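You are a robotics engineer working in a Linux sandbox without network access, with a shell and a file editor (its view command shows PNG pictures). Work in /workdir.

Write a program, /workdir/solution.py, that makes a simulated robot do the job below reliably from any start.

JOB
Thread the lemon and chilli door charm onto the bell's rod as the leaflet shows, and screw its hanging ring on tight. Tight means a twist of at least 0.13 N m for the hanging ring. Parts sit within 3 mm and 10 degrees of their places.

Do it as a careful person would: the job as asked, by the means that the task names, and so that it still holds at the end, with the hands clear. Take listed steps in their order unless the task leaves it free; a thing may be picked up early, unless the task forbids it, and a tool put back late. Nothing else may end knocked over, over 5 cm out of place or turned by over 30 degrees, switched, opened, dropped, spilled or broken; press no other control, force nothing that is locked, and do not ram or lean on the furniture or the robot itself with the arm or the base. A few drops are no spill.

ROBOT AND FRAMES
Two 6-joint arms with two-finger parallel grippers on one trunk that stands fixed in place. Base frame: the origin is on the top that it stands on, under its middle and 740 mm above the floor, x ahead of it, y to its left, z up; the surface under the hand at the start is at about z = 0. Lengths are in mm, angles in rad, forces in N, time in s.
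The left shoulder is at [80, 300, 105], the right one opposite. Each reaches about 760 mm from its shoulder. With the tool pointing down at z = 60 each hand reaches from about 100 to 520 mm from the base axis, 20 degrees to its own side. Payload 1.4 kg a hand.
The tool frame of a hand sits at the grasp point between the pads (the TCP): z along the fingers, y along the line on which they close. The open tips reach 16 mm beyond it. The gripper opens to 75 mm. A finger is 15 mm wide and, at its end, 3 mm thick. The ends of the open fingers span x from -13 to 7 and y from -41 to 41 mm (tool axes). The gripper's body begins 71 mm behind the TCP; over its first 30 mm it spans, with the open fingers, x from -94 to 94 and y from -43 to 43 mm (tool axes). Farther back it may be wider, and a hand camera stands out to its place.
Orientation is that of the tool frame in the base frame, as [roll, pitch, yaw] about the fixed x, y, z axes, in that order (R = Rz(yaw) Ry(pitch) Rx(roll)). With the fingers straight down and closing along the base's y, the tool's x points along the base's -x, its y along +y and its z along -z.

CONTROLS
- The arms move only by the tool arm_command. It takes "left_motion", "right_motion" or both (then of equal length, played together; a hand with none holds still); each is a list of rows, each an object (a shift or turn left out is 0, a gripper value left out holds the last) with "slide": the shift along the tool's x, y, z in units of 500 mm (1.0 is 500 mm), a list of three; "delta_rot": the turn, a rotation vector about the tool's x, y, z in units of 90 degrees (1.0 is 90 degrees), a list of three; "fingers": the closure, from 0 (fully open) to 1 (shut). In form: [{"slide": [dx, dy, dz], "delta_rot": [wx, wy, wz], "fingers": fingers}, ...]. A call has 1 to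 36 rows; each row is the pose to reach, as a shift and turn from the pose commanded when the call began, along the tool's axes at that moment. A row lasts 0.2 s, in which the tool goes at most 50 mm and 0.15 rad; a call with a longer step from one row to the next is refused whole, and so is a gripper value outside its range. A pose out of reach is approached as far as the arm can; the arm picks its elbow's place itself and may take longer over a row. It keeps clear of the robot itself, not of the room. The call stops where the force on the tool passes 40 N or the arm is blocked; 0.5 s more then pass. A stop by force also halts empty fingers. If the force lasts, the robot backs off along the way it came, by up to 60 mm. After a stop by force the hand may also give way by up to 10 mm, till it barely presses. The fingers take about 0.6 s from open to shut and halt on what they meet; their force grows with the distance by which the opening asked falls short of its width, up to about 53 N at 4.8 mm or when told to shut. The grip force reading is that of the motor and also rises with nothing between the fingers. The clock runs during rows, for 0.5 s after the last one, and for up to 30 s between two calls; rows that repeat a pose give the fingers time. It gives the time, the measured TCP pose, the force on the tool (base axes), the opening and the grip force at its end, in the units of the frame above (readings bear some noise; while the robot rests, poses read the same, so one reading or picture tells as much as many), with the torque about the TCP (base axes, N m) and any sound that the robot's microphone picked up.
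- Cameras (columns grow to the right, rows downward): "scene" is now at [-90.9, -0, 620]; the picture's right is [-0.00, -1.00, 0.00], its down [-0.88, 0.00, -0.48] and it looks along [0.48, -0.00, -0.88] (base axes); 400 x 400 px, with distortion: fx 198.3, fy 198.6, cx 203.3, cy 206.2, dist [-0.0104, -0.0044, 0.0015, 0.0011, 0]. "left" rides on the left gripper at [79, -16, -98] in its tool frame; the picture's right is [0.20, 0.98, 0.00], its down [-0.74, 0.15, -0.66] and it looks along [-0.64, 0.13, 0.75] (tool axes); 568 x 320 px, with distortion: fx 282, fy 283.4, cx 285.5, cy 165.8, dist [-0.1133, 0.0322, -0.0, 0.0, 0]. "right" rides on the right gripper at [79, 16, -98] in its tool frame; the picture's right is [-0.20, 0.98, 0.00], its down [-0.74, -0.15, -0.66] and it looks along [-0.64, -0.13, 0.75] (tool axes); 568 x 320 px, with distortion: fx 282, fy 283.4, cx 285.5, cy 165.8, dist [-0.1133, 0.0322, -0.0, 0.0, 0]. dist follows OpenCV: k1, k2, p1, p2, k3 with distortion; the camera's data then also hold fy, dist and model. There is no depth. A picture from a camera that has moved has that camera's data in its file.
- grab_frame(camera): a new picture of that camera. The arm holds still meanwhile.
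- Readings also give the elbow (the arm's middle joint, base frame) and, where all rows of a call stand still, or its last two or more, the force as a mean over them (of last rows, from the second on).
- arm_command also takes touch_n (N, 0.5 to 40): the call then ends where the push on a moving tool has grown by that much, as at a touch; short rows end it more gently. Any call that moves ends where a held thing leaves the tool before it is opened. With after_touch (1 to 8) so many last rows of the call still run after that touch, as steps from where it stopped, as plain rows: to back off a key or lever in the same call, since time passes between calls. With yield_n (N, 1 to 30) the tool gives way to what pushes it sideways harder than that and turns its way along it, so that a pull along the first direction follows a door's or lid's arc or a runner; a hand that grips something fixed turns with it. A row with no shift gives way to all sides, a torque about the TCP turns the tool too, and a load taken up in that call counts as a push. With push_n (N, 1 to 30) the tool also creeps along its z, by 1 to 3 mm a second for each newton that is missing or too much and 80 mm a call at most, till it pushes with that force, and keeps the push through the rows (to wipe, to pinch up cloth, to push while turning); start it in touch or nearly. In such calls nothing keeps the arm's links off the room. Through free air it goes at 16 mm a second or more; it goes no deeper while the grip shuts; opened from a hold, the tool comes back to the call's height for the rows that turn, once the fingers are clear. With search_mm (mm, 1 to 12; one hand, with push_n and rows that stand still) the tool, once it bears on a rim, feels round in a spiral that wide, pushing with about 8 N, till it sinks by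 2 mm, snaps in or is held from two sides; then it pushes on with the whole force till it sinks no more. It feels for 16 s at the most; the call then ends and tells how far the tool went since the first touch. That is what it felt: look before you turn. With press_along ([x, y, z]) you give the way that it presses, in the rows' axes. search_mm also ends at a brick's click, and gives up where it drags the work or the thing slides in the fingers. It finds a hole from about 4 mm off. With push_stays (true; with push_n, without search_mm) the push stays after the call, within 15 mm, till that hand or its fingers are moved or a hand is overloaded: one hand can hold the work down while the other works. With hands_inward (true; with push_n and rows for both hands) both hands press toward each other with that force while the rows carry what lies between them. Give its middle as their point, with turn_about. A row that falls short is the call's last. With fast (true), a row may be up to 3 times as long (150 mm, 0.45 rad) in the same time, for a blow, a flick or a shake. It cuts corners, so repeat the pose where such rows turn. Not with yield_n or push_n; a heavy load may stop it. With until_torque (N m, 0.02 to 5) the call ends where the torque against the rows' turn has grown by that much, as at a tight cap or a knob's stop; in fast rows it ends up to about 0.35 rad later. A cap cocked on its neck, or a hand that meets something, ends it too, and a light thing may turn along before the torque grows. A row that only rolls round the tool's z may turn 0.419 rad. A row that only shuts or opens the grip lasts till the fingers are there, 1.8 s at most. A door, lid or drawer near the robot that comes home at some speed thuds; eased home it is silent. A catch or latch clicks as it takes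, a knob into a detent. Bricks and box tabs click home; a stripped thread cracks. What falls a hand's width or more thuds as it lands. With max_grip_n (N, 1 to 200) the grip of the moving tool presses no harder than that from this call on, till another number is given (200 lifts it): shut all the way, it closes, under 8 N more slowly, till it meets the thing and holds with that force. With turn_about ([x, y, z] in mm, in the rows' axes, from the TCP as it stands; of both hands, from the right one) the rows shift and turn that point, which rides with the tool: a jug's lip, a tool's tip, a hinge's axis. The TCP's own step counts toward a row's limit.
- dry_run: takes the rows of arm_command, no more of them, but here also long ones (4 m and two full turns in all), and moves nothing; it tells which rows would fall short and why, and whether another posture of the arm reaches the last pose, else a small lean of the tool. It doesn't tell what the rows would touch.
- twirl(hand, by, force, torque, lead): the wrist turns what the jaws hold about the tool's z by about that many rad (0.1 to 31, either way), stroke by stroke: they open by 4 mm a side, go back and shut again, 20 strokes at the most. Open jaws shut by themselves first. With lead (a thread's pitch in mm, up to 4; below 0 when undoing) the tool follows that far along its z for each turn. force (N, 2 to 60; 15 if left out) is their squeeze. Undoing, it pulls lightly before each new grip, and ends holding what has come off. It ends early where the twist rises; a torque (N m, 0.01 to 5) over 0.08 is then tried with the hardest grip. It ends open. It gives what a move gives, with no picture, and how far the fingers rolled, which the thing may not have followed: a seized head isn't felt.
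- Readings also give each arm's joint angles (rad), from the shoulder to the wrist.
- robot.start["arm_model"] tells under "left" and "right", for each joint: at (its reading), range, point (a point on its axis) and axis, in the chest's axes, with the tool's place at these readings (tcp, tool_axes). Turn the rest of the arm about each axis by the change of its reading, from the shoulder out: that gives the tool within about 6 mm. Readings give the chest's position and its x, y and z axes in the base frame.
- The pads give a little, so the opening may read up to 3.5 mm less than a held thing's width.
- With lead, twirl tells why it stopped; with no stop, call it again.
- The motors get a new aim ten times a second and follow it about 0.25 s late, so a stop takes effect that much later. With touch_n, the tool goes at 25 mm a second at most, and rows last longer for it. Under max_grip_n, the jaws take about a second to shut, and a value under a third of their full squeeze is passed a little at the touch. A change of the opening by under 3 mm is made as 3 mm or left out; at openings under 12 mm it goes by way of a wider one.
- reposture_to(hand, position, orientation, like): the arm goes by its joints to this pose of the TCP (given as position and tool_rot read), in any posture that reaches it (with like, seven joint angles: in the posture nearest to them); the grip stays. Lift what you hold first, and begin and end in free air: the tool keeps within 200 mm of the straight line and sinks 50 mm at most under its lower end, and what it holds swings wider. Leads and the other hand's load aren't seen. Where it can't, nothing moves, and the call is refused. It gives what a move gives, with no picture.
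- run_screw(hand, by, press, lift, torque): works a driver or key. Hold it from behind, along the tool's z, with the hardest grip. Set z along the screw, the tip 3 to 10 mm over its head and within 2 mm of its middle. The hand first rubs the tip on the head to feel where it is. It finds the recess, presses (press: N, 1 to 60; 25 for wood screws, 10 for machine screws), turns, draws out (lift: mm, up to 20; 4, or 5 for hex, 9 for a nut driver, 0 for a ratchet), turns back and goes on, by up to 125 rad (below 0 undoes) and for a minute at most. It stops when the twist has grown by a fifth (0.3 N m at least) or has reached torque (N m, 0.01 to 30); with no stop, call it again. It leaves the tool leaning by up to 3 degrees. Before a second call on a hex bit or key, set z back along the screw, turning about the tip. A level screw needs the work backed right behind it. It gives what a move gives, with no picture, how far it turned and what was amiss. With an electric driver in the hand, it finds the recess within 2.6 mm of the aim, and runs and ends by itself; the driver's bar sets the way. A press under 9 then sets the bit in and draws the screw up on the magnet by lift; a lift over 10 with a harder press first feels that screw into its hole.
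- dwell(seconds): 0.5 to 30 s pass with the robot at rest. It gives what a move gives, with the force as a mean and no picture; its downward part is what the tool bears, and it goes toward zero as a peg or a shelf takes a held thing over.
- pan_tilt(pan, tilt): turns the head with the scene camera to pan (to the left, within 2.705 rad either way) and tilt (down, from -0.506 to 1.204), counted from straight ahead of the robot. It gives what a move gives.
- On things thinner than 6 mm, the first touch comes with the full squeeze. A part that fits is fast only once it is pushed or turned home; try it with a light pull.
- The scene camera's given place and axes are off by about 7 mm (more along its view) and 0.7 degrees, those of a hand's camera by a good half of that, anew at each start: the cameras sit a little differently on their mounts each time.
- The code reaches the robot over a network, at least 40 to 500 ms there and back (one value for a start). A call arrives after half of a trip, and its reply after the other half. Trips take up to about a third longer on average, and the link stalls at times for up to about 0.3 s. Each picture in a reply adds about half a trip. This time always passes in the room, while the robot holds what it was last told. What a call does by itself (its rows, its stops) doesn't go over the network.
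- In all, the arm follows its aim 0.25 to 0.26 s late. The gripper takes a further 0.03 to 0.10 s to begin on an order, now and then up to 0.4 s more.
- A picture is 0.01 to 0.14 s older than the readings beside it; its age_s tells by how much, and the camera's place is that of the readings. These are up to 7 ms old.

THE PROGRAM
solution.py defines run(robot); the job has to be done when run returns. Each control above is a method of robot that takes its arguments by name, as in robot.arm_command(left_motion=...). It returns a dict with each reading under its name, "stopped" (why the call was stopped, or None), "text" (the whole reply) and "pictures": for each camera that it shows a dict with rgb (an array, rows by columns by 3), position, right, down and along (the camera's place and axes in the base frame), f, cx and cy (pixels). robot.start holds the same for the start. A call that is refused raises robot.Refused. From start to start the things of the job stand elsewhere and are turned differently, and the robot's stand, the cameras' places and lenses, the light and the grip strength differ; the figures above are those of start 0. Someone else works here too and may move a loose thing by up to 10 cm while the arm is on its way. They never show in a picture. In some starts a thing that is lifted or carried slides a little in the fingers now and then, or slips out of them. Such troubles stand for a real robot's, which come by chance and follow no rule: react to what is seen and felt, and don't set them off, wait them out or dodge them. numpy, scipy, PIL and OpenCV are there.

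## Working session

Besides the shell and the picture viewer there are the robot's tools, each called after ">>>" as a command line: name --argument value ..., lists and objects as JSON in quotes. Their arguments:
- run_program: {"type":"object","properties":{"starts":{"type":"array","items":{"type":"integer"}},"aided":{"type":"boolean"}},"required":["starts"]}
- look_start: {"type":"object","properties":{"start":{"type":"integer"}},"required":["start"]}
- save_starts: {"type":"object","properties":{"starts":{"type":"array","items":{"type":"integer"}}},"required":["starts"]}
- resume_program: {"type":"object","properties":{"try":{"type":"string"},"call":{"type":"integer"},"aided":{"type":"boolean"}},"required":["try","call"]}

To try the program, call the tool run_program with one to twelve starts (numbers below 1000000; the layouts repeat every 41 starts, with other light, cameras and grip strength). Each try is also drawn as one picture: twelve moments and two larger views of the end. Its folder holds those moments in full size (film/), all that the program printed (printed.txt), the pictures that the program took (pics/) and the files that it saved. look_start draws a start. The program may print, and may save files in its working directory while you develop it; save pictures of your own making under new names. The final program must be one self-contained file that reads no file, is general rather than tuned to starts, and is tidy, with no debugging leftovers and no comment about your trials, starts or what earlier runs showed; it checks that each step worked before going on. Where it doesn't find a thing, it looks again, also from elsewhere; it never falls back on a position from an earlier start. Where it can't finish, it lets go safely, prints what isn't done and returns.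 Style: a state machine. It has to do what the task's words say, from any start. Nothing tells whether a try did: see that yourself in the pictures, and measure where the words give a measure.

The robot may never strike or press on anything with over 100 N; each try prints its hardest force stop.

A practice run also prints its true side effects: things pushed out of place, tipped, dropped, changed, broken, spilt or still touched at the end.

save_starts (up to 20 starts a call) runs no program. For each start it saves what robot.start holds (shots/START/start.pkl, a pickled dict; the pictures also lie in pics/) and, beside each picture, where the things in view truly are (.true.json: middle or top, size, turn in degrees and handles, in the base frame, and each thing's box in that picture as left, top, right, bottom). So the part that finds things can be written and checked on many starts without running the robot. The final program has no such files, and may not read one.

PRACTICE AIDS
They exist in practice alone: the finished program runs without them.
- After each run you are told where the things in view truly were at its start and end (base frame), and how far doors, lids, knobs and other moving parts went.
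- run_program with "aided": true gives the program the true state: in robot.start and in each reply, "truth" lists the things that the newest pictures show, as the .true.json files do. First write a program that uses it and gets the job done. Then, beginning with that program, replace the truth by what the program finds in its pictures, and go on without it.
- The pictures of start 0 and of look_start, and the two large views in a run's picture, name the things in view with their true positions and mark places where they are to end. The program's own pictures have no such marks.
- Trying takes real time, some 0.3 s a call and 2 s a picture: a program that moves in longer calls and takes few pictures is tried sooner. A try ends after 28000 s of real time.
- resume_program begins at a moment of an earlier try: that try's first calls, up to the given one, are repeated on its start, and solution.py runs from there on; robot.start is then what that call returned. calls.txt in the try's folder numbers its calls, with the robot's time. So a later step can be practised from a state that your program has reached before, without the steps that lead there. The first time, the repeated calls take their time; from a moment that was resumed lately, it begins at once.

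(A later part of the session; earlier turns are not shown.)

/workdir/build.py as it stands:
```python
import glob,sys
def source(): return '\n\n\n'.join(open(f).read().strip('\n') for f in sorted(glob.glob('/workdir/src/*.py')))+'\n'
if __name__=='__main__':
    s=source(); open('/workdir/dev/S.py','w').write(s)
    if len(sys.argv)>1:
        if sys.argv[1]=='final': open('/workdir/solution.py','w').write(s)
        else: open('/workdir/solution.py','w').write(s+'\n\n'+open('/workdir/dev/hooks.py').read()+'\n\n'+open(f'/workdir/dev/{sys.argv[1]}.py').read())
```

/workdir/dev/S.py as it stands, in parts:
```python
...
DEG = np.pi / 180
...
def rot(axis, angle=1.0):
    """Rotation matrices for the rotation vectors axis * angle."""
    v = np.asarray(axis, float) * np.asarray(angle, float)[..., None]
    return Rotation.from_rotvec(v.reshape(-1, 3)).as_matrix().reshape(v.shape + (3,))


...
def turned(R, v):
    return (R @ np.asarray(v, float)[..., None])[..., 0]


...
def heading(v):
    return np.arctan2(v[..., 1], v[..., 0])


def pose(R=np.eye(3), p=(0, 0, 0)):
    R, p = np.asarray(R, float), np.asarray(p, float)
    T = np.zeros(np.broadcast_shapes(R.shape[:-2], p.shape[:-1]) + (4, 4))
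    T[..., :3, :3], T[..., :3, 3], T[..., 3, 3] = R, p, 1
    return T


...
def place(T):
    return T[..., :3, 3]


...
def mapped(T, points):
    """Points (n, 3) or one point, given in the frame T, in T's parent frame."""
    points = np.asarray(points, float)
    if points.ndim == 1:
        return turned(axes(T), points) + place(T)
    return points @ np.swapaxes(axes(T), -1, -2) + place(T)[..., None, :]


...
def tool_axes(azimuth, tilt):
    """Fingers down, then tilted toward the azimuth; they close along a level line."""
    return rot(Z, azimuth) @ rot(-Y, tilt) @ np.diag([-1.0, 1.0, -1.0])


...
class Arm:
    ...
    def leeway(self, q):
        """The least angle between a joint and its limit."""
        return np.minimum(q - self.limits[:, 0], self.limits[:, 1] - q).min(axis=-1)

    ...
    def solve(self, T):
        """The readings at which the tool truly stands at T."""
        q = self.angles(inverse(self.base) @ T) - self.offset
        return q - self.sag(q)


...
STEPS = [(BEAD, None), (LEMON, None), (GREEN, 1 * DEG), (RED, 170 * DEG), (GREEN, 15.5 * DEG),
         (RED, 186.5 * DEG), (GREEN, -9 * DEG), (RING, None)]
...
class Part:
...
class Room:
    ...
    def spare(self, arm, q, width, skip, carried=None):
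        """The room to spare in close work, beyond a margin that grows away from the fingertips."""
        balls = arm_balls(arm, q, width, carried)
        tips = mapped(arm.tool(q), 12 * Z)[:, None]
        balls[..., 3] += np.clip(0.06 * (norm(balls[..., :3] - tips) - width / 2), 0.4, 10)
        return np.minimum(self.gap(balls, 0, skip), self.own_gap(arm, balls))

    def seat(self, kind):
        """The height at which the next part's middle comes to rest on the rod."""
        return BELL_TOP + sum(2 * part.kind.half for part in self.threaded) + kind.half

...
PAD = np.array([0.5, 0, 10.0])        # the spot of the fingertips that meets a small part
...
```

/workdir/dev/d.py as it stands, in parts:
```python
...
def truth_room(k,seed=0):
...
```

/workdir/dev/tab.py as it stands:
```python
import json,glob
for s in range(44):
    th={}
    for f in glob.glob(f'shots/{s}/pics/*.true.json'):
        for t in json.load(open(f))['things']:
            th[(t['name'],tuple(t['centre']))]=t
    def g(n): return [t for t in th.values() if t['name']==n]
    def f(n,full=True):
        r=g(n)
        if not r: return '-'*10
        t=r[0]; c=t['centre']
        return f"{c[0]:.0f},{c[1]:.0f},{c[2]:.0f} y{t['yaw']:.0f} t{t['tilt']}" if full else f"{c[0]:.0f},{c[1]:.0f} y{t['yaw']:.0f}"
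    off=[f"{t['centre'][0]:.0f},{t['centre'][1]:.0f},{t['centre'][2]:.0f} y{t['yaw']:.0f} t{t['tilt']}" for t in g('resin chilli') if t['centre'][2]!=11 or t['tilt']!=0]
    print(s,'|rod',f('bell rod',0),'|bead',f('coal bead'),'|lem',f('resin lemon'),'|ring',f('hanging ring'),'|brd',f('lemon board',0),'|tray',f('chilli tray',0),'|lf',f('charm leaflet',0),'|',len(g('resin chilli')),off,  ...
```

```bash
cd /workdir && python build.py e2 && cat dev/d.py | head -130 && python dev/tab.py 2>&1 | head -8
```

```text
from S import *
import S,pickle,time,json,glob
from lib import show,load,th,ths
np.set_printoptions(precision=2,suppress=True,linewidth=170)
def start(k): return pickle.load(open(f'/workdir/shots/{k}/start.pkl','rb'))
def truth(k):
    T={}
    for f in glob.glob(f'/workdir/shots/{k}/pics/*.true.json'):
        for t in json.load(open(f))['things']: T[(t['name'],tuple(t['centre']))]=t
    return {'truth':list(T.values())}
def draw(view,items,at=None,r=None,px=400,cam=None,gam=.8):
    """items: (shapes,T); crop round a world point"""
    old=view.pose
    if cam is not None: view.pose=cam
    im=(255*np.clip(view.image*.6,0,1)**gam).astype(np.uint8)
    im[view.hidden>0]=im[view.hidden>0]*[1,.8,1]
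    if at is None: o=np.zeros(2);k=px/400*1.0; im=cv2.resize(im,None,fx=k,fy=k,interpolation=cv2.INTER_CUBIC)
    else:
        c=view.pixels(np.array(at,float)); rr=r*view.scale(np.array(at,float)); k=px/(2*rr); o=c-rr
        im=cv2.warpAffine(im,np.array([[k,0,(.5-o[0])*k-.5],[0,k,(.5-o[1])*k-.5]]),(px,px),flags=cv2.INTER_CUBIC)
    for shapes,T in items:
        for sh in shapes:
            p,u,n=view.outline(sh,T)
            if not len(p): continue
            m,c=view.edges(u,n,sh.colour,2)
            for a,cc,mm in zip((u-o+.5)*k-.5,c,m): cv2.circle(im,tuple(int(v) for v in np.rint(a*4)),3,(0,255,255) if cc>.25 and abs(mm)<1.2 else (255,0,255),-1,cv2.LINE_AA,2)
    view.pose=old
    return im
def fitshape(make,x0,sd,sets,iters=(6,5,4,3,3,2,2,2),say=True):
    """make(x)->shapes; sets: list of (body,views). joint fit of the shape by numeric differences"""
    x0=np.array(x0,float); x=x0.copy(); sd=np.broadcast_to(sd,x.shape)*1.
    for reach in iters:
        shapes=make(x); D=[[ (b.corners-a.corners)/1e-3 for a,b in zip(shapes,make(x+1e-3*e))] for e in np.eye(len(x))]
        H=np.diag(sd**-2); g=-(x-x0)/sd**2; res=[]
        for body,views in sets:
            body.shapes=shapes; cams=fit([body],views,(reach,reach)); n=len(x)+6+6*len(views)
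            A=np.zeros((n,n));b=np.zeros(n); pr=np.r_[np.zeros(len(x)),body.spread**-2,np.concatenate([v.spread**-2 for v in views])]
            aw=np.r_[np.zeros(len(x)),step_between(body.guess,body.pose),np.concatenate([step_between(v.pose,c) for v,c in zip(views,cams)])]
            for k,(v,c) in enumerate(zip(views,cams)):
                old=v.pose; v.pose=c
                for si,sh in enumerate(shapes):
                    p,u,nn=v.outline(sh,body.pose)
                    if not len(p): continue
                    m,cl=v.edges(u,nn,sh.colour,reach); pull=v.pull(p,nn); C=mapped(body.pose,sh.corners); fl=v.flat(C)
                    hs=[pc[cv2.convexHull((fl[pc]*v.focal).astype(np.float32),returnPoints=False)[:,0]] for pc in sh.pieces]
                    a=np.concatenate(hs);bb=np.concatenate([np.roll(h,-1) for h in hs]); e=C[bb]-C[a]
                    t=np.clip(dot(p[:,None]-C[a],e)/(dot(e,e)+1e-12),0,1); j=norm(C[a]+t[...,None]*e-p[:,None]).argmin(1); t=t[np.arange(len(p)),j][:,None]
                    r=np.zeros((len(p),n))
                    for i in range(len(x)): r[:,i]=dot((D[i][si][a[j]]*(1-t)+D[i][si][bb[j]]*t)@axes(body.pose).T,pull)
                    r[:,len(x):len(x)+6]=np.c_[pull,np.cross(p-place(body.pose),pull)]; r[:,len(x)+6+6*k:len(x)+12+6*k]=-np.c_[pull,np.cross(p-place(c),pull)]
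                    w=cl/(1+(m/(.5*reach))**2)**2; A+=(r.T*w)@r; b+=r.T@(w*m); res+=list(m[cl>.3])
                v.pose=old
            A+=np.diag(pr); b-=pr*aw; m=len(x); K=np.linalg.solve(A[m:,m:],np.c_[A[m:,:m],b[m:]])
            H+=A[:m,:m]-A[:m,m:]@K[:,:m]; g+=b[:m]-A[:m,m:]@K[:,m]
        x+=np.linalg.solve(H,g)
    if say: print('x',x,'\nsd',np.sqrt(np.diag(np.linalg.inv(H))),'medres',np.median(np.abs(res)).round(2),'support',np.mean([b.support for b,_ in sets]).round(2))
    return x
def shots(run):
    """[(camera, picture, readings)] of a recorded run"""
    L=load(run); r=L['start']; out=[]
    for i,(n,k,x) in enumerate(L['log']):
        if n=='grab_frame': out.append((k['camera'],x['pictures'][k['camera']],r,i+1,x.get('truth')))
        elif 'left_position' in x: r=x
    return L['start'],out
class Replay:
    class Refused(Exception): pass
    def __init__(s,run,strict=True):
        L=load(run); s.start=L['start']; s.log=L['log']; s.i=0; s.strict=strict; s.last=s.start.get('truth')
    def __getattr__(s,n):
        def g(**k):
            if s.i>=len(s.log): raise SystemExit('end of log')
            a,b,r=s.log[s.i]; s.i+=1
            if a!=n: raise SystemExit(f'diverged at {s.i}: {n} vs {a}')
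            if r.get('truth'): s.last=r['truth']
            return r
        return g
def calibrated(run):
    """rig with calibration from the stored sightings, and its hand views"""
    data=[d for d in pickle.load(open('/workdir/dev/sight.pkl','rb')) if d[0]==run]; rig=Rig(Replay(run)); st,sh=shots(run)
    p=[p for c,p,*_ in sh if c=='scene'][-1]; find_furniture(View(p,camera_pose(p),rig.gains['scene']),rig.room,rig.rng)
    calibrate(rig.room,[Sighting(rig.arms[d[1]=='right'],d[2],None,d[3],d[4]) for d in data]); V=[]
    for cam,p,r,i,_ in sh:
        if cam=='scene': continue
        for a in rig.arms: a.note(r)
        a=rig.arms[cam=='right']; rig.robot=type('R',(),{'grab_frame':lambda s,camera:{'pictures':{cam:p}}})(); V.append(rig.look(a))
    return rig,V
NAMES={'coal bead':'coal bead','lemon':'resin lemon','green chilli':'resin chilli','red chilli':'resin chilli','hanging ring':'hanging ring'}
CENTRE={'coal bead':[0,0,0],'lemon':[0,0,0],'green chilli':[3.6,2.,0],'red chilli':[3.6,2.,0],'hanging ring':[0,0,14.6]}
def versus(part,T):
    k=part.kind; c=mapped(part.pose,CENTRE[k.name]); ts=th(T,NAMES[k.name])
    if not ts: return f'{k.name[:5]} {c.round(0)} ?'
    t=min(ts,key=lambda t:norm(c-t['centre'])); tilt=np.arccos(part.pose[2,2])/DEG
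    s=f"{k.name[:5]} {part.score:.2f} {(c-t['centre']).round(1)} tilt {tilt:.0f}/{t['tilt']}"
    if not k.round: s+=f" yaw {wrap(heading(part.pose[:3,0])-t['yaw']*DEG)/DEG:.0f}"
    return s
class Stub:
    Refused=Exception
    def __init__(s,k): s.start=start(k)
def flat(t): return pose(rot(Z,t['yaw']*DEG),[*t['centre'][:2],0])
def truth_room(k,seed=0):
    rig=Rig(Stub(k)); room=rig.room; T=truth(k); rng=np.random.default_rng(seed)
    room.block=room.rod=flat(th(T,'threading block')[0]); room.board=flat(th(T,'lemon board')[0]); room.tray=flat(th(T,'chilli tray')[0]); room.leaflet=flat(th(T,'charm leaflet')[0]); room.seen[:]=True
    for name,kind in(('coal bead',BEAD),('resin lemon',LEMON)):
        for t in th(T,name): room.loose.append(Part(kind,pose(rot(Z,rng.uniform(0,7))@rot(X,t['tilt']*DEG),t['centre'])))
    for t in th(T,'hanging ring'):
        P=pose(rot(Z,t['yaw']*DEG)@rot(X,t['tilt']*DEG),t['centre'])@pose(p=-14.6*Z); room.loose.append(Part(RING,P))
    for t in th(T,'resin chilli'):
        l=mapped(inverse(room.tray),t['centre']); isred=t['centre'][2]>10 and min(abs(l[1]-2),abs(l[1]-45))<6
        room.loose.append(Part(RED if isred else GREEN,pose(rot(Z,t['yaw']*DEG),t['centre'])@pose(p=-np.array(CENTRE['red chilli']))))
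    return rig
def azt(T): return f"az{heading(T[:3,1])/DEG-90:.0f} t{np.arctan2(-T[2,0],-T[2,2])/DEG:.0f} r{np.arcsin(T[2,1])/DEG:.0f}"
def rig_from(run,tag,k):
    import os
    src=open('/workdir/dev/hooks.py').read(); ns=dict(vars(S)); exec(src[src.index('def restore'):src.index('def quick')],ns); ns['pickle']=pickle
    return ns['restore'](Stub(k),f'/workdir/runs/{run}/state_{tag}.pkl')
0 |rod 236,-10 y-90 |bead 378,241,10 y75 t139 |lem 250,259,35 y50 t0 |ring 338,200,8 y179 t90 |brd 246,190 y-90 |tray 276,-210 y-90 |lf 529,34 y-86 | 5 ['133,-206,7 y-76 t0'] 
1 |rod 286,90 y-90 |bead 340,339,18 y-5 t0 |lem 277,304,35 y74 t0 |ring 252,211,16 y88 t100 |brd 273,294 y-92 |tray 326,-110 y-90 |lf 604,154 y-88 | 5 ['173,-214,7 y-61 t0'] 
2 |rod 236,90 y-90 |bead 312,365,18 y-23 t0 |lem 179,467,24 y15 t55 |ring 189,207,15 y62 t104 |brd 246,290 y-90 |tray 276,-110 y-90 |lf 527,126 y-92 | 5 ['121,-115,7 y-128 t0'] 
3 |rod 245,-52 y-45 |bead 32,125,18 y58 t0 |lem 158,153,35 y145 t0 |ring 122,43,16 y-15 t100 |brd 110,96 y-45 |tray 414,-165 y-45 |lf 508,118 y-40 | 5 ['306,-270,7 y-52 t0'] 
4 |rod 286,40 y-90 |bead 374,258,18 y-134 t0 |lem 244,307,35 y73 t0 |ring 241,229,9 y-169 t86 |brd 322,263 y-73 |tray 326,-160 y-90 |lf 564,99 y-90 | 5 [] 
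5 |rod 236,90 y-90 |bead 246,227,18 y173 t0 |lem 230,484,22 y169 t101 |ring 177,245,13 y62 t90 |brd 257,289 y-95 |tray 276,-110 y-90 |lf 548,39 y-89 | 5 ['123,-204,7 y-104 t0'] 
6 |rod 286,90 y-90 |bead 250,366,18 y94 t0 |lem 420,298,22 y-55 t79 |ring 346,198,10 y110 t83 |brd 296,290 y-90 |tray 326,-110 y-90 |lf 567,119 y-88 | 5 ['284,-213,7 y-10 t0'] 
7 |rod 286,140 y-90 |bead 264,326,18 y103 t0 |lem 292,421,35 y61 t0 |ring 213,300,13 y-50 t119 |brd 296,340 y-90 |tray 326,-60 y-90 |lf 566,79 y-90 | 5 [] 
```

>>> run_program --starts '[10]' --aided true

```text
start 10: the program ran to its end; ended at 595 s after 261 calls; force stops 0; side effects: charm chilli3 is still touched; picture: runs/015_start10/film.png
truly, at the start (base frame, mm): coal bead middle [229.0, 249.0, 18.0], turned 174.0 degrees; resin lemon middle [228.0, 185.0, 35.0], turned -57.0 degrees; resin chilli middle [192.0, -208.0, 11.0], turned -84.0 degrees; resin chilli middle [321.0, -209.0, 11.0], turned -95.0 degrees; resin chilli middle [231.0, -211.0, 11.0], turned 86.0 degrees; resin chilli middle [278.0, -209.0, 11.0], turned -86.0 degrees; resin chilli middle [360.0, -211.0, 11.0], turned 94.0 degrees; hanging ring middle [190.0, 96.0, 11.0], turned 129.0 degrees; chilli tray middle [276.0, -210.0, 6.0], turned -90.0 degrees; lemon board middle [246.0, 190.0, 12.0], turned -90.0 degrees; charm leaflet middle [547.0, 90.0, 133.0], turned -93.0 degrees; bell rod middle [236.0, -10.0, 114.0], turned -90.0 degrees; threading block middle [236.0, -10.0, 14.0], turned -90.0 degrees
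truly, at the end (base frame, mm): resin lemon middle [237.0, -10.0, 101.0], turned -156.0 degrees; resin chilli middle [239.0, -14.0, 133.0], turned -91.0 degrees; resin chilli middle [234.0, -6.0, 147.0], turned 79.0 degrees; resin chilli middle [238.0, -14.0, 208.0], turned -102.0 degrees; resin chilli middle [234.0, -7.0, 175.0], turned 95.0 degrees; resin chilli middle [239.0, -13.0, 161.0], turned -78.0 degrees; hanging ring middle [190.0, 96.0, 11.0], turned 129.0 degrees; bell rod middle [236.0, -10.0, 114.0], turned -90.0 degrees; threading block middle [236.0, -10.0, 14.0], turned -90.0 degrees; lemon board middle [246.0, 190.0, 12.0], turned -90.0 degrees; chilli tray middle [276.0, -210.0, 6.0], turned -90.0 degrees; charm leaflet middle [547.0, 90.0, 133.0], turned -93.0 degrees
.1 -10.2 207.1]
   sight 0.85 0.82 [106.  90.] [ 8. 36.] miss [ 0.7 -0.1  6.9] lean [0.3 0.2] tip [235.7 -10.2 207.1]
  top right lag [-0.  -0.4 -1.3] z 232.7 F [-0.1 -0.2 -1.5] T [-0.02  0.    0.03] w 16.0  depth 48.0
  down right lag [-0.5  0.2 -0.4] z 226.6 F [2.3 2.3 2.9] T [-0.05  0.02 -0.03] w 16.0 
  down right lag [ 0.4  0.8 -0.9] z 218.1 F [1.5 2.  1.6] T [-0.02  0.01 -0.05] w 16.0 
   sight 0.80 0.83 [ 98. 103.] [ 0. 25.] miss [ 0.9  0.7 -7.6] lean [-0.1  0.1] tip [235.9  -9.9 207.1]
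   red c [234.  -6. 207.] err [0.4 0.2 0.5] tilt 0/0 yaw 2
  down right lag [ 0.   0.5 -0.9] z 202.4 F [1.9 1.1 2.7] T [-0.04  0.04 -0.01] w 16.0 
  down right lag [-0.2  0.2 -0.2] z 187.3 F [1.  1.  0.8] T [-0.02  0.02  0.  ] w 16.0 
  open []
   red c [234.  -6. 175.] err [-0.2  0.6 -0. ] tilt 0/0 yaw 2 rod [236.0, -10.0, 114.0] y-90.0 t0
STATE 5 call 233
green [ 219. -363.    7.] err [-3.  -3.5  0.4] tilt 0/0 yaw 1 0.88
  pick right az45 t25 r0 32.6 True
  held 16.1 0.71 [ 1.9 -0.3 -1. ] [-1.7  1.5 -2.5] green [ 203. -379.   66.] err [-2.  -2.   0.7] tilt 2/0 yaw 2
   sight 0.73 0.87 [87. 74.] [20. 17.] miss [-25.2   3.5   6.3] lean [ 0.5 -0.4] tip [238.1  -8.2 206.9]
   sight 0.78 0.81 [107.  59.] [21. 16.] miss [0.3 0.1 9.4] lean [ 1.  -1.1] tip [237.5  -8.2 206.7]
  top right lag [0.  0.1 0.7] z 235.5 F [-1.4 -1.1 -2. ] T [ 0.   -0.01 -0.02] w 16.1  depth 34.0
  down right lag [ 0.7  0.3 -1.1] z 226.7 F [0.5 1.9 0.8] T [-0.03  0.    0.  ] w 16.1 
  down right lag [-0.2 -0.4 -0.4] z 219.4 F [-2.8 -2.  -3.3] T [-0.02  0.03 -0.06] w 16.1 
   sight 0.77 0.39 [100.  68.] [2. 5.] miss [-0.  -0.4 -6.7] lean [ 2.  -0.7] tip [237.4  -8.5 206.6]
Traceback (most recent call last):
  File "solution.py", line 1877, in run
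    try: f(r)
         ~^^^
  File "solution.py", line 1967, in run
    arm,d=fetch(robot,rig,scout,hands,kind,yaw); thread(robot,rig,scout,hands,arm,d); rig.park(rig.room.other(arm)); snapshot(rig,i)
                                                 ~~~~~~^^^^^^^^^^^^^^^^^^^^^^^^^^^^^
  File "solution.py", line 1956, in thread
    hands.sight_on_rod(arm,.8); print('  ',versus(robot,kind,arm.tool()@arm.grasp))
    ~~~~~~~~~~~~~~~~~~^^^^^^^^
  File "solution.py", line 1925, in g
    try: r=f(s,*a,**k)
           ~^^^^^^^^^^
  File "solution.py", line 1829, in sight_on_rod
    raise Setback(f"the {arm.load.kind.name} and the rod don't show as expected")
<run_path>.Setback: the green chilli and the rod don't show as expected

calls 261 t 594.8 real 728 cpu 31
```

```bash
cd /workdir && cat runs/015_start10/printed.txt | cut -c1-170; ls runs/015_start10
```

```text
coal  [226. 252.  19.] err [-2.7  2.6  1. ] tilt 0/0 0.96
  pick left az-88 t35 r0 39.0 True
  held 21.7 0.92 [ 0.  -0.   0.3] [-0.3  1.8  0.2] coal  [226. 286.  79.] err [-1.1  4.6  0.3] tilt 2/1
   sight 0.78 0.95 [30.  7.] [73. 82.] miss [ 0.5 -2.9 11.3] lean [-1.   1.6] tip [236.   -8.4 208.6]
   sight 0.96 0.97 [29. 14.] [81. 83.] miss [ 0.5 -0.4  7.8] lean [-0.4  0. ] tip [236.8  -7.8 208.7]
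  top left lag [1.1 0.3 0.1] z 234.0 F [-0.8  0.4 -0.5] T [0.03 0.01 0.  ] w 21.7  depth 100.28571428571428
  down left lag [ 1.3 -0.4 -0.1] z 226.8 F [ 1.2 -1.9  2.9] T [0.08 0.   0.04] w 21.7 
  down left lag [ 0.5  0.4 -1. ] z 218.0 F [ 2.1 -4.3  4.7] T [0.11 0.03 0.02] w 21.7 
   sight 0.89 0.96 [28. 13.] [85. 69.] miss [ 0.2 -0.  -8.3] lean [-0.3 -0.2] tip [236.5  -8.  208.7]
   coal  [237.  -8. 208.] err [0.6 2.  1.4] tilt 0/1
  down left lag [-0.   0.1 -1.1] z 176.0 F [ 2.1 -5.5  4.1] T [0.11 0.01 0.09] w 21.7 
  down left lag [-0.9 -0.1 -0.5] z 134.7 F [ 1.1 -1.1  0.5] T [0.04 0.01 0.  ] w 21.7 
  open []
   coal  [235.  -8.  68.] err [-0.8  1.6  0. ] tilt 0/0 rod [236.0, -10.0, 114.0] y-90.0 t0
STATE 0 call 37
lemon [227. 187.  36.] err [-1.   2.3  0.7] tilt 0/0 0.96
  pick left az39 t30 r0 61.0 True
  held 43.7 0.9 [ 0.3  0.1 -1.3] [ 0.   0.  -0.1] lemon [202. 169.  96.] err [-3.5 -0.1  1.2] tilt 0/0
   sight 0.86 0.94 [81. 29.] [65. 78.] miss [-0.6  0.8  9.7] lean [ 0.4 -0.5] tip [236.7  -7.6 209.2]
   sight 0.86 0.95 [81. 29.] [69. 75.] miss [ 0.9 -0.2  7.6] lean [0.2 0.1] tip [236.  -8. 209.]
  top left lag [ 0.3 -0.  -1.5] z 243.7 F [ 0.1  1.3 -2.3] T [-0.03 -0.01  0.  ] w 43.7  depth 105.0
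  down left lag [-0.2 -0.2 -2.5] z 235.7 F [ 1.8 -1.8  1.4] T [ 0.04 -0.01 -0.01] w 43.7 
  down left lag [-0.6 -0.1 -3.3] z 226.9 F [ 0.7 -2.5  1.6] T [ 0.05  0.04 -0.02] w 43.7 
   sight 0.85 0.96 [80. 38.] [71. 62.] miss [ 0.6 -0.3 -9.1] lean [ 0.4 -0.4] tip [235.5  -7.9 209. ]
   lemon [236.  -8. 225.] err [-0.7  2.7  1.9] tilt 1/1
  down left lag [-1.1  0.5 -1.3] z 184.6 F [ 0.4 -2.1  0.5] T [ 0.03  0.03 -0.01] w 43.7 
  down left lag [-1.   0.7 -1.9] z 139.9 F [ 1.7 -4.2  3.7] T [0.05 0.01 0.12] w 43.7 
  open []
   lemon [236.  -8. 101.] err [-0.1  2.4  0. ] tilt 1/0 rod [236.0, -10.0, 114.0] y-90.0 t0
STATE 1 call 70
green [ 190. -210.   12.] err [-1.8 -1.7  1.3] tilt 0/0 yaw 2 0.73
  pick left az-82 t25 r-0 32.6 True
  held 16.0 0.64 [-1.2  0.4 -1.6] [-0.7  0.4 -0.2] green [ 186. -189.   67.] err [-2.2 -1.6  3.2] tilt 1/1 yaw 2
   sight 0.76 0.92 [ 94. 103.] [69. 67.] miss [-26.4   1.2   8.5] lean [ 0.9 -0.6] tip [237.2  -8.2 208.7]
   sight 0.75 0.94 [96. 88.] [68. 67.] miss [-0.3  0.4  8.8] lean [ 0.5 -0. ] tip [237.2  -8.1 208.6]
  top left lag [-0.3  0.3  0.3] z 235.0 F [-1.3  1.4 -2. ] T [0.01 0.01 0.03] w 16.0  depth 90.0
  down left lag [ 0.1 -1.1 -0.8] z 227.0 F [ 4.7 -5.4  6. ] T [ 0.06  0.02 -0.01] w 16.0 
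  down left lag [-0.2 -0.5 -1.1] z 218.7 F [ 0.5 -1.7  0.2] T [0.02 0.03 0.  ] w 16.0 
   sight 0.76 0.91 [99. 86.] [53. 57.] miss [ 0.1 -0.1 -7.6] lean [-0.2 -0.5] tip [237.1  -8.3 208.6]
   green [239. -12. 208.] err [1.2 1.  0.9] tilt 1/1 yaw 1
  down left lag [-0.3 -1.2 -0.8] z 182.3 F [ 1.1 -2.8  2. ] T [0.04 0.01 0.03] w 16.0 
  down left lag [-1.5 -1.6 -1.1] z 145.2 F [ 3.1 -4.1  3. ] T [ 0.04  0.07 -0.01] w 16.0 
  open []
   green [238. -13. 133.] err [-1.1  0.9 -0. ] tilt 0/0 yaw 2 rod [236.0, -10.0, 114.0] y-90.0 t0
STATE 2 call 110
red c [ 318. -209.    9.] err [-2.6 -0.1 -1.7] tilt 5/0 yaw 2 0.89
  pick right az-93 t21 r-4 26.6 True
  held 16.1 0.75 [ 1.1 -0.4 -2.7] [-0.1  1.9  0.6] red c [ 321. -200.   71.] err [-1.6  0.2  0.4] tilt 16/14 yaw 1
   sight 0.82 0.92 [102.  83.] [66. 72.] miss [26.4 -0.9  8.1] lean [ 0.6 -0.9] tip [235.3 -10.3 207.4]
   sight 0.82 0.94 [ 99. 102.] [32. 73.] miss [-0.1  0.8  7.8] lean [ 0.4 -0.4] tip [235.1 -10.1 207.5]
  top right lag [-0.1  0.3  0. ] z 234.1 F [ 0.  -0.1 -0.6] T [0.01 0.   0.  ] w 16.1  depth 76.0
  down right lag [-0.2  0.2 -1.7] z 225.3 F [1.4 1.5 0.8] T [-0.01  0.03 -0.02] w 16.1 
  down right lag [ 0.5  0.3 -1.3] z 217.8 F [-0.6 -2.  -1.8] T [-0.02  0.03 -0.01] w 16.1 
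   sight 0.79 0.92 [ 95. 107.] [15. 59.] miss [ 0.3  0.8 -8.4] lean [ 0.7 -0.4] tip [235.2 -10.  207.4]
   red c [234.  -5. 206.] err [0.2 0.6 0.1] tilt 1/1 yaw 1
  down right lag [ 0.9 -0.4 -0.4] z 188.9 F [3.  6.3 4.3] T [-0.1   0.04 -0.08] w 16.1 
  down right lag [-0.1  0.5  0.3] z 159.9 F [3.5 5.2 3.2] T [-0.05  0.03 -0.02] w 16.1 
  open []
   red c [234.  -5. 147.] err [-0.4  0.9  0. ] tilt 1/0 yaw 2 rod [236.0, -10.0, 114.0] y-90.0 t0
STATE 3 call 146
green [ 230. -213.   11.] err [-2.  -1.8  0.2] tilt 9/0 yaw 2 0.92
  pick right az88 t-1 r-9 32.6 False
  held 16.3 0.81 [-0.3 -0.3 -1.2] [-0.1 -1.7  1.5] green [ 223. -210.   72.] err [-1.7  1.2  0.3] tilt 8/13 yaw 2
green [ 358. -213.   10.] err [-2.1 -1.7 -1.5] tilt 0/0 yaw 2 0.92
  pick right az-84 t30 r0 32.6 True
  held 16.0 0.73 [-1.3 -0.3  3.5] [-1.7 -2.1 -3.8] green [ 354. -189.   69.] err [-2.3 -3.2 -4.2] tilt 2/1 yaw 5
   sight 0.76 0.91 [93. 92.] [37. 52.] miss [-25.4 -10.    7.7] lean [2.2 2.6] tip [237.   -8.1 207.2]
   sight 0.79 0.87 [96. 91.] [48. 53.] miss [-0.3 -0.6  9.3] lean [-0.4  0.4] tip [236.6  -8.2 207.1]
  top right lag [-1.6 -0.1  0.3] z 237.5 F [0.3 1.5 0. ] T [-0.01 -0.05  0.02] w 16.0  depth 62.0
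  down right lag [-0.3 -0.2 -1.3] z 228.9 F [1.3 1.2 0. ] T [ 0.   -0.02 -0.01] w 16.0 
  down right lag [-1.2 -0.1 -1. ] z 221.2 F [1.7 1.5 2.7] T [-0.09  0.05 -0.04] w 16.0 
   sight 0.77 0.87 [91. 81.] [35. 40.] miss [ 0.1 -0.3 -7. ] lean [0.2 0.2] tip [236.4  -8.1 207.1]
   green [239. -11. 207.] err [ 0.4  2.6 -0.9] tilt 0/3 yaw 2
  down right lag [-1.5  0.3 -0.5] z 198.9 F [1.6 3.  2.2] T [-0.03  0.03 -0.01] w 16.0 
  down right lag [-1.5  0.  -0.8] z 175.9 F [1.9 1.9 1.4] T [-0.01  0.05 -0.01] w 16.0 
  open []
   green [239. -11. 161.] err [ 0.1  1.8 -0. ] tilt 0/0 yaw 3 rod [236.0, -10.0, 114.0] y-90.0 t0
STATE 4 call 199
red c [ 277. -208.   10.] err [-1.  1. -1.] tilt 0/0 yaw 2 0.78
  pick right az-84 t25 r0 32.6 True
  held 16.0 0.77 [ 2.3 -0.3 -2.2] [0.9 0.6 0.4] red c [ 274. -196.   71.] err [-2.   0.1  0.7] tilt 15/15 yaw 1
   sight 0.82 0.90 [108.  91.] [45. 37.] miss [23.8  5.7  6.7] lean [-0.1 -0.3] tip [236.1 -10.2 207.1]
   sight 0.85 0.82 [106.  90.] [ 8. 36.] miss [ 0.7 -0.1  6.9] lean [0.3 0.2] tip [235.7 -10.2 207.1]
  top right lag [-0.  -0.4 -1.3] z 232.7 F [-0.1 -0.2 -1.5] T [-0.02  0.    0.03] w 16.0  depth 48.0
  down right lag [-0.5  0.2 -0.4] z 226.6 F [2.3 2.3 2.9] T [-0.05  0.02 -0.03] w 16.0 
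  down right lag [ 0.4  0.8 -0.9] z 218.1 F [1.5 2.  1.6] T [-0.02  0.01 -0.05] w 16.0 
   sight 0.80 0.83 [ 98. 103.] [ 0. 25.] miss [ 0.9  0.7 -7.6] lean [-0.1  0.1] tip [235.9  -9.9 207.1]
   red c [234.  -6. 207.] err [0.4 0.2 0.5] tilt 0/0 yaw 2
  down right lag [ 0.   0.5 -0.9] z 202.4 F [1.9 1.1 2.7] T [-0.04  0.04 -0.01] w 16.0 
  down right lag [-0.2  0.2 -0.2] z 187.3 F [1.  1.  0.8] T [-0.02  0.02  0.  ] w 16.0 
  open []
   red c [234.  -6. 175.] err [-0.2  0.6 -0. ] tilt 0/0 yaw 2 rod [236.0, -10.0, 114.0] y-90.0 t0
STATE 5 call 233
green [ 219. -363.    7.] err [-3.  -3.5  0.4] tilt 0/0 yaw 1 0.88
  pick right az45 t25 r0 32.6 True
  held 16.1 0.71 [ 1.9 -0.3 -1. ] [-1.7  1.5 -2.5] green [ 203. -379.   66.] err [-2.  -2.   0.7] tilt 2/0 yaw 2
   sight 0.73 0.87 [87. 74.] [20. 17.] miss [-25.2   3.5   6.3] lean [ 0.5 -0.4] tip [238.1  -8.2 206.9]
   sight 0.78 0.81 [107.  59.] [21. 16.] miss [0.3 0.1 9.4] lean [ 1.  -1.1] tip [237.5  -8.2 206.7]
  top right lag [0.  0.1 0.7] z 235.5 F [-1.4 -1.1 -2. ] T [ 0.   -0.01 -0.02] w 16.1  depth 34.0
  down right lag [ 0.7  0.3 -1.1] z 226.7 F [0.5 1.9 0.8] T [-0.03  0.    0.  ] w 16.1 
  down right lag [-0.2 -0.4 -0.4] z 219.4 F [-2.8 -2.  -3.3] T [-0.02  0.03 -0.06] w 16.1 
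   sight 0.77 0.39 [100.  68.] [2. 5.] miss [-0.  -0.4 -6.7] lean [ 2.  -0.7] tip [237.4  -8.5 206.6]
Traceback (most recent call last):
  File "solution.py", line 1877, in run
    try: f(r)
         ~^^^
  File "solution.py", line 1967, in run
    arm,d=fetch(robot,rig,scout,hands,kind,yaw); thread(robot,rig,scout,hands,arm,d); rig.park(rig.room.other(arm)); snapshot(rig,i)
                                                 ~~~~~~^^^^^^^^^^^^^^^^^^^^^^^^^^^^^
  File "solution.py", line 1956, in thread
    hands.sight_on_rod(arm,.8); print('  ',versus(robot,kind,arm.tool()@arm.grasp))
    ~~~~~~~~~~~~~~~~~~^^^^^^^^
  File "solution.py", line 1925, in g
    try: r=f(s,*a,**k)
           ~^^^^^^^^^^
  File "solution.py", line 1829, in sight_on_rod
    raise Setback(f"the {arm.load.kind.name} and the rod don't show as expected")
<run_path>.Setback: the green chilli and the rod don't show as expected

calls 261 t 594.8 real 728 cpu 31
calls.txt
film
film.png
log.pkl
pics
printed.txt
sheet0.png
sheet1.png
solution.py
state_0.pkl
state_1.pkl
state_2.pkl
state_3.pkl
state_4.pkl
state_5.pkl
```

View /workdir/runs/015_start10/film.png

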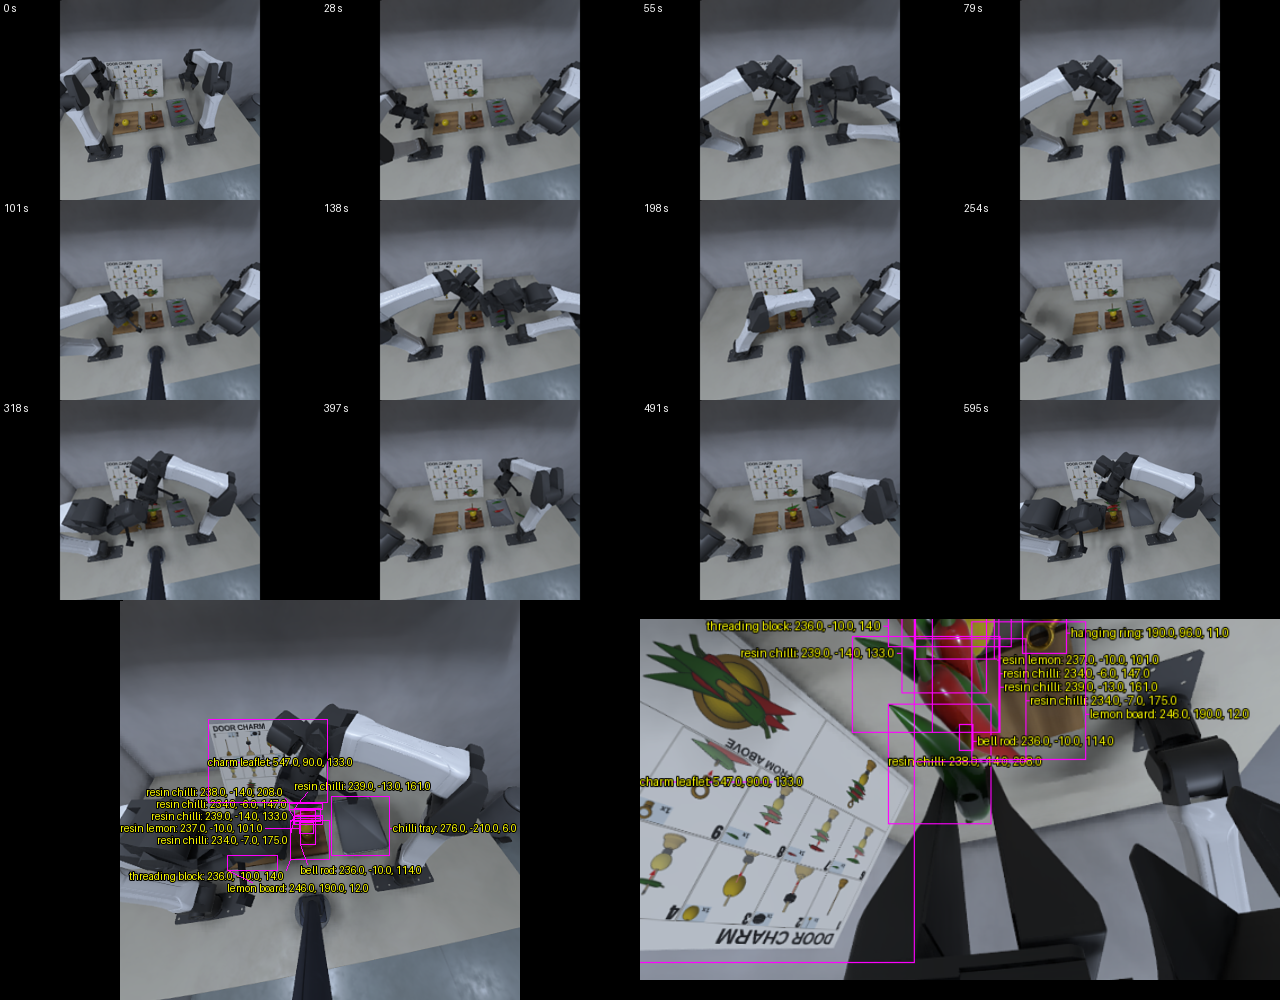

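```bash
cd /workdir
python dev/tab.py 2>&1 | cut -c1-175 | head -41
cat > dev/t12.py <<'E'
from d import *
seen=set()
for k in range(41):
    rig=truth_room(k); room=rig.room; key=tuple(place(room.block).round(-1))
    if key in seen: continue
    seen.add(key); room.loose=[]
    for kind,yaw in STEPS[:7]: room.threaded.append(Part(kind,room.block@pose(rot(Z,yaw or 0),room.seat(kind)*Z)))
    s=f'{k} {place(room.block)[:2].round()}'
    for arm in rig.arms:
        s+='\n   '+arm.name[0]
        for t in (30,40,50,60,70,80,90):
            az=heading(place(room.block)-arm.point[0])+np.arange(-120,121,5)*DEG
            R=tool_axes(az,t*DEG); ok=np.ones(len(az),bool)
            for z in (223,234):
                q=arm.solve(pose(R,mapped(room.rod,z*Z)-turned(R,PAD))); ok&=(arm.leeway(q)>.035); ok&=room.spare(arm,q,45,())>0
            runs=np.flatnonzero(np.diff(np.r_[0,ok,0])).reshape(-1,2)
            if len(runs): a,b=max(runs,key=lambda r:r[1]-r[0]); s+=f' t{t}:{-120+5*a}..{-125+5*b}'
    print(s)
E
cd dev && python t12.py
```

```text
0 |rod 236,-10 y-90 |bead 378,241,10 y75 t139 |lem 250,259,35 y50 t0 |ring 338,200,8 y179 t90 |brd 246,190 y-90 |tray 276,-210 y-90 |lf 529,34 y-86 | 5 ['133,-206,7 y-76 t0'] 
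1 |rod 286,90 y-90 |bead 340,339,18 y-5 t0 |lem 277,304,35 y74 t0 |ring 252,211,16 y88 t100 |brd 273,294 y-92 |tray 326,-110 y-90 |lf 604,154 y-88 | 5 ['173,-214,7 y-61 t0'] 
2 |rod 236,90 y-90 |bead 312,365,18 y-23 t0 |lem 179,467,24 y15 t55 |ring 189,207,15 y62 t104 |brd 246,290 y-90 |tray 276,-110 y-90 |lf 527,126 y-92 | 5 ['121,-115,7 y-128 t0'
3 |rod 245,-52 y-45 |bead 32,125,18 y58 t0 |lem 158,153,35 y145 t0 |ring 122,43,16 y-15 t100 |brd 110,96 y-45 |tray 414,-165 y-45 |lf 508,118 y-40 | 5 ['306,-270,7 y-52 t0'] 
4 |rod 286,40 y-90 |bead 374,258,18 y-134 t0 |lem 244,307,35 y73 t0 |ring 241,229,9 y-169 t86 |brd 322,263 y-73 |tray 326,-160 y-90 |lf 564,99 y-90 | 5 [] 
5 |rod 236,90 y-90 |bead 246,227,18 y173 t0 |lem 230,484,22 y169 t101 |ring 177,245,13 y62 t90 |brd 257,289 y-95 |tray 276,-110 y-90 |lf 548,39 y-89 | 5 ['123,-204,7 y-104 t0'
6 |rod 286,90 y-90 |bead 250,366,18 y94 t0 |lem 420,298,22 y-55 t79 |ring 346,198,10 y110 t83 |brd 296,290 y-90 |tray 326,-110 y-90 |lf 567,119 y-88 | 5 ['284,-213,7 y-10 t0']
7 |rod 286,140 y-90 |bead 264,326,18 y103 t0 |lem 292,421,35 y61 t0 |ring 213,300,13 y-50 t119 |brd 296,340 y-90 |tray 326,-60 y-90 |lf 566,79 y-90 | 5 [] 
8 |rod 236,40 y-90 |bead 231,367,10 y-93 t139 |lem ---------- |ring 265,246,16 y-35 t100 |brd 265,242 y-98 |tray 276,-163 y-77 |lf 542,46 y-90 | 5 [] 
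9 |rod 286,40 y-90 |bead 309,218,18 y63 t0 |lem 349,298,35 y-137 t0 |ring 205,186,8 y6 t87 |brd 292,231 y-88 |tray 326,-160 y-90 |lf 605,-66 y-89 | 5 ['177,-135,7 y72 t0'] 
10 |rod 236,-10 y-90 |bead 229,249,18 y174 t0 |lem 228,185,35 y-57 t0 |ring 190,96,11 y129 t80 |brd 246,190 y-90 |tray 276,-210 y-90 |lf 547,90 y-93 | 5 [] 
11 |rod 236,90 y-90 |bead 306,294,18 y-174 t0 |lem 296,373,35 y40 t0 |ring 177,198,8 y-90 t88 |brd 249,294 y-89 |tray 276,-110 y-90 |lf 542,-4 y-86 | 5 ['131,-166,7 y-74 t0'] 
12 |rod 236,-10 y-90 |bead 251,171,18 y-126 t0 |lem 440,227,22 y-94 t79 |ring 313,103,9 y144 t86 |brd 241,192 y-91 |tray 276,-195 y-87 |lf 547,-64 y-90 | 5 ['127,-188,7 y133 t
13 |rod 286,-10 y-90 |bead 385,175,10 y-152 t25 |lem 287,266,35 y99 t0 |ring 235,142,16 y-103 t100 |brd 292,203 y-86 |tray 326,-210 y-90 |lf 575,-28 y-93 | 5 ['262,-248,12 y-1
14 |rod 286,40 y-90 |bead 222,335,11 y-179 t90 |lem 488,296,22 y-65 t79 |ring 333,325,12 y-11 t76 |brd 299,237 y-89 |tray 326,-160 y-90 |lf 594,68 y-85 | 5 [] 
15 |rod 236,90 y-90 |bead 239,316,18 y88 t0 |lem 413,352,22 y-97 t101 |ring 149,306,14 y-124 t114 |brd 236,284 y-78 |tray 276,-110 y-90 |lf 536,-29 y-94 | 5 [] 
16 |rod 286,140 y-90 |bead ---------- |lem 365,337,35 y86 t0 |ring 211,272,12 y-13 t122 |brd 300,342 y-100 |tray 325,-45 y-86 |lf 575,137 y-90 | 5 ['185,-68,7 y-74 t0'] 
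17 |rod 286,40 y-90 |bead 308,283,18 y-96 t0 |lem 251,170,35 y51 t0 |ring 326,329,12 y174 t122 |brd 292,245 y-95 |tray 326,-160 y-90 |lf 566,169 y-88 | 5 [] 
18 |rod 286,-60 y-90 |bead 314,126,18 y-166 t0 |lem 362,210,35 y73 t0 |ring 333,41,6 y-72 t100 |brd 296,140 y-90 |tray 326,-260 y-90 |lf 604,-118 y-89 | 5 ['170,-245,9 y-54 t1
19 |rod 236,40 y-90 |bead 265,179,18 y81 t0 |lem 310,270,35 y-99 t0 |ring 230,296,16 y89 t100 |brd 241,250 y-95 |tray 276,-160 y-90 |lf 550,106 y-93 | 5 [] 
20 |rod 286,140 y-90 |bead ---------- |lem 348,326,35 y-137 t0 |ring 285,426,9 y124 t110 |brd 281,328 y-87 |tray 326,-60 y-90 |lf 572,162 y-88 | 5 ['170,-95,7 y-112 t0'] 
21 |rod 236,40 y-90 |bead 214,297,18 y132 t0 |lem 309,271,35 y-67 t0 |ring 157,260,12 y-51 t107 |brd 250,244 y-85 |tray 276,-160 y-90 |lf 546,102 y-92 | 5 ['118,-148,7 y88 t0'
22 |rod 286,40 y-90 |bead 285,190,18 y5 t0 |lem 373,270,35 y25 t0 |ring 383,187,16 y-166 t100 |brd 306,237 y-86 |tray 326,-160 y-90 |lf 586,-88 y-83 | 5 ['171,-148,7 y78 t0'] 
23 |rod 286,140 y-90 |bead ---------- |lem 281,325,35 y134 t0 |ring 210,268,9 y22 t85 |brd 296,340 y-90 |tray 326,-60 y-90 |lf 576,204 y-94 | 5 ['173,-44,7 y104 t0'] 
24 |rod 286,140 y-90 |bead ---------- |lem 313,410,35 y-103 t0 |ring 221,271,16 y-170 t100 |brd 288,342 y-93 |tray 326,-60 y-90 |lf 590,171 y-88 | 5 ['175,-164,7 y-68 t0'] 
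25 |rod 286,40 y-90 |bead 251,313,18 y-84 t0 |lem 311,314,35 y-120 t0 |ring 315,180,16 y56 t100 |brd 298,235 y-84 |tray 326,-160 y-90 |lf 578,14 y-89 | 5 ['177,-186,7 y-81 t0'
26 |rod 286,40 y-90 |bead 272,322,18 y-150 t0 |lem 360,298,35 y-95 t0 |ring 371,208,14 y75 t110 |brd 295,259 y-91 |tray 326,-160 y-90 |lf 572,41 y-92 | 5 ['167,-175,7 y100 t0'
27 |rod 286,40 y-90 |bead 266,264,18 y-29 t0 |lem ---------- |ring 363,237,12 y108 t122 |brd 277,240 y-85 |tray 326,-160 y-90 |lf 574,-65 y-89 | 5 ['173,-185,7 y89 t0'] 
28 |rod 286,40 y-90 |bead 178,182,10 y0 t139 |lem 375,107,22 y173 t79 |ring 271,191,16 y-126 t100 |brd 296,240 y-90 |tray 326,-160 y-90 |lf 583,174 y-93 | 5 [] 
29 |rod 286,40 y-90 |bead 202,332,11 y56 t53 |lem 259,154,35 y-29 t0 |ring 337,277,16 y134 t100 |brd 285,237 y-92 |tray 326,-160 y-90 |lf 598,-5 y-89 | 5 ['170,-188,7 y96 t0']
30 |rod 286,-10 y-90 |bead 377,173,18 y165 t0 |lem 306,187,35 y10 t0 |ring 261,113,11 y138 t79 |brd 287,213 y-76 |tray 326,-210 y-90 |lf 586,-72 y-95 | 5 ['166,-184,7 y120 t0'
31 |rod 286,40 y-90 |bead 372,374,8 y74 t180 |lem 294,257,35 y45 t0 |ring 290,146,8 y97 t87 |brd 296,240 y-90 |tray 326,-160 y-90 |lf 566,85 y-88 | 5 ['172,-181,7 y-82 t0'] 
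32 |rod 236,90 y-90 |bead ---------- |lem 347,472,22 y4 t101 |ring 224,203,15 y-60 t104 |brd 269,283 y-92 |tray 276,-110 y-90 |lf 546,107 y-92 | 5 ['117,-141,7 y107 t0', '214,
33 |rod 286,40 y-90 |bead 231,184,18 y-44 t0 |lem 288,288,35 y100 t0 |ring 308,183,16 y-143 t100 |brd 295,252 y-83 |tray 326,-160 y-90 |lf 564,85 y-89 | 5 [] 
34 |rod 286,40 y-90 |bead 286,182,18 y107 t0 |lem 295,259,35 y126 t0 |ring 242,187,16 y-19 t100 |brd 296,240 y-90 |tray 326,-160 y-90 |lf 591,134 y-86 | 5 ['194,-242,7 y107 t0
35 |rod 236,-10 y-90 |bead 323,131,18 y-1 t0 |lem 285,215,35 y-86 t0 |ring 212,245,16 y-44 t100 |brd 253,172 y-86 |tray 276,-210 y-90 |lf 543,70 y-92 | 5 ['120,-203,7 y-72 t0'
36 |rod 236,40 y-90 |bead 203,218,18 y117 t0 |lem 308,222,35 y49 t0 |ring 325,333,9 y11 t87 |brd 240,250 y-92 |tray 276,-160 y-90 |lf 529,-25 y-91 | 5 ['122,-172,7 y-78 t0'] 
37 |rod 286,-10 y-90 |bead 387,91,10 y177 t139 |lem 299,128,35 y-94 t0 |ring 309,267,16 y-4 t100 |brd 305,193 y-74 |tray 326,-210 y-90 |lf 591,-49 y-94 | 5 ['165,-212,7 y103 t
38 |rod 286,40 y-90 |bead 377,185,11 y-45 t52 |lem 281,197,35 y111 t0 |ring 221,175,16 y138 t100 |brd 276,252 y-80 |tray 326,-160 y-90 |lf 610,-46 y-89 | 5 [] 
39 |rod 286,-10 y-90 |bead 216,120,10 y-32 t43 |lem 348,190,35 y48 t0 |ring 212,186,9 y170 t85 |brd 297,218 y-86 |tray 326,-210 y-90 |lf 580,-46 y-92 | 5 [] 
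40 |rod 236,40 y-90 |bead 223,331,11 y165 t60 |lem 168,247,35 y-121 t0 |ring 332,149,6 y115 t100 |brd 236,238 y-87 |tray 276,-160 y-90 |lf 516,-35 y-89 | 5 [] 
0 [236. -10.]
   l t30:-45..45 t40:-55..55 t50:-60..60 t60:-60..60 t70:-60..55 t80:-50..40 t90:-45..40
   r t30:-50..50 t40:-55..55 t50:-60..60 t60:-60..60 t70:-60..60 t80:-40..45 t90:-40..40
1 [286.  90.]
   l t30:-50..50 t40:-55..55 t50:-60..60 t60:-60..60 t70:-60..60 t80:-45..45 t90:-40..40
   r t30:-20..20 t40:-50..50 t50:-55..55 t60:-60..60 t70:-65..65 t80:-55..55 t90:-50..50
2 [236.  90.]
   l t30:-50..50 t40:-55..55 t50:-55..55 t60:-55..55 t70:-55..55 t80:-40..40 t90:-35..35
   r t30:-35..35 t40:-50..50 t50:-60..60 t60:-65..65 t70:-50..65 t80:-40..55 t90:-35..50
3 [245. -52.]
   l t30:-40..40 t40:-55..55 t50:-60..60 t60:-65..65 t70:-65..65 t80:-50..45 t90:-45..40
   r t30:-50..50 t40:-55..55 t50:-60..60 t60:-60..60 t70:-60..60 t80:-45..45 t90:-40..40
4 [286.  40.]
   l t30:-50..50 t40:-55..55 t50:-60..60 t60:-60..60 t70:-60..60 t80:-45..45 t90:-40..40
   r t30:-40..40 t40:-55..55 t50:-60..60 t60:-65..65 t70:-65..65 t80:-50..50 t90:-45..45
7 [286. 140.]
   l t30:-50..50 t40:-55..55 t50:-55..55 t60:-55..55 t70:-55..55 t80:-40..40 t90:-35..35
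   r t40:-30..30 t50:-50..50 t60:-60..60 t70:-65..65 t80:-55..55 t90:-50..50
8 [236.  40.]
   l t30:-50..50 t40:-55..55 t50:-60..60 t60:-60..60 t70:-60..60 t80:-45..45 t90:-40..40
   r t30:-45..45 t40:-55..55 t50:-60..60 t60:-65..65 t70:-55..65 t80:-40..50 t90:-35..45
13 [286. -10.]
   l t30:-45..45 t40:-55..55 t50:-60..60 t60:-65..65 t70:-65..65 t80:-50..50 t90:-45..45
   r t30:-45..45 t40:-55..55 t50:-60..60 t60:-65..65 t70:-65..65 t80:-50..50 t90:-45..45
18 [286. -60.]
   l t30:-35..35 t40:-50..50 t50:-60..60 t60:-65..65 t70:-65..65 t80:-55..55 t90:-50..50
   r t30:-50..50 t40:-55..55 t50:-60..60 t60:-60..60 t70:-60..60 t80:-45..45 t90:-40..40
```

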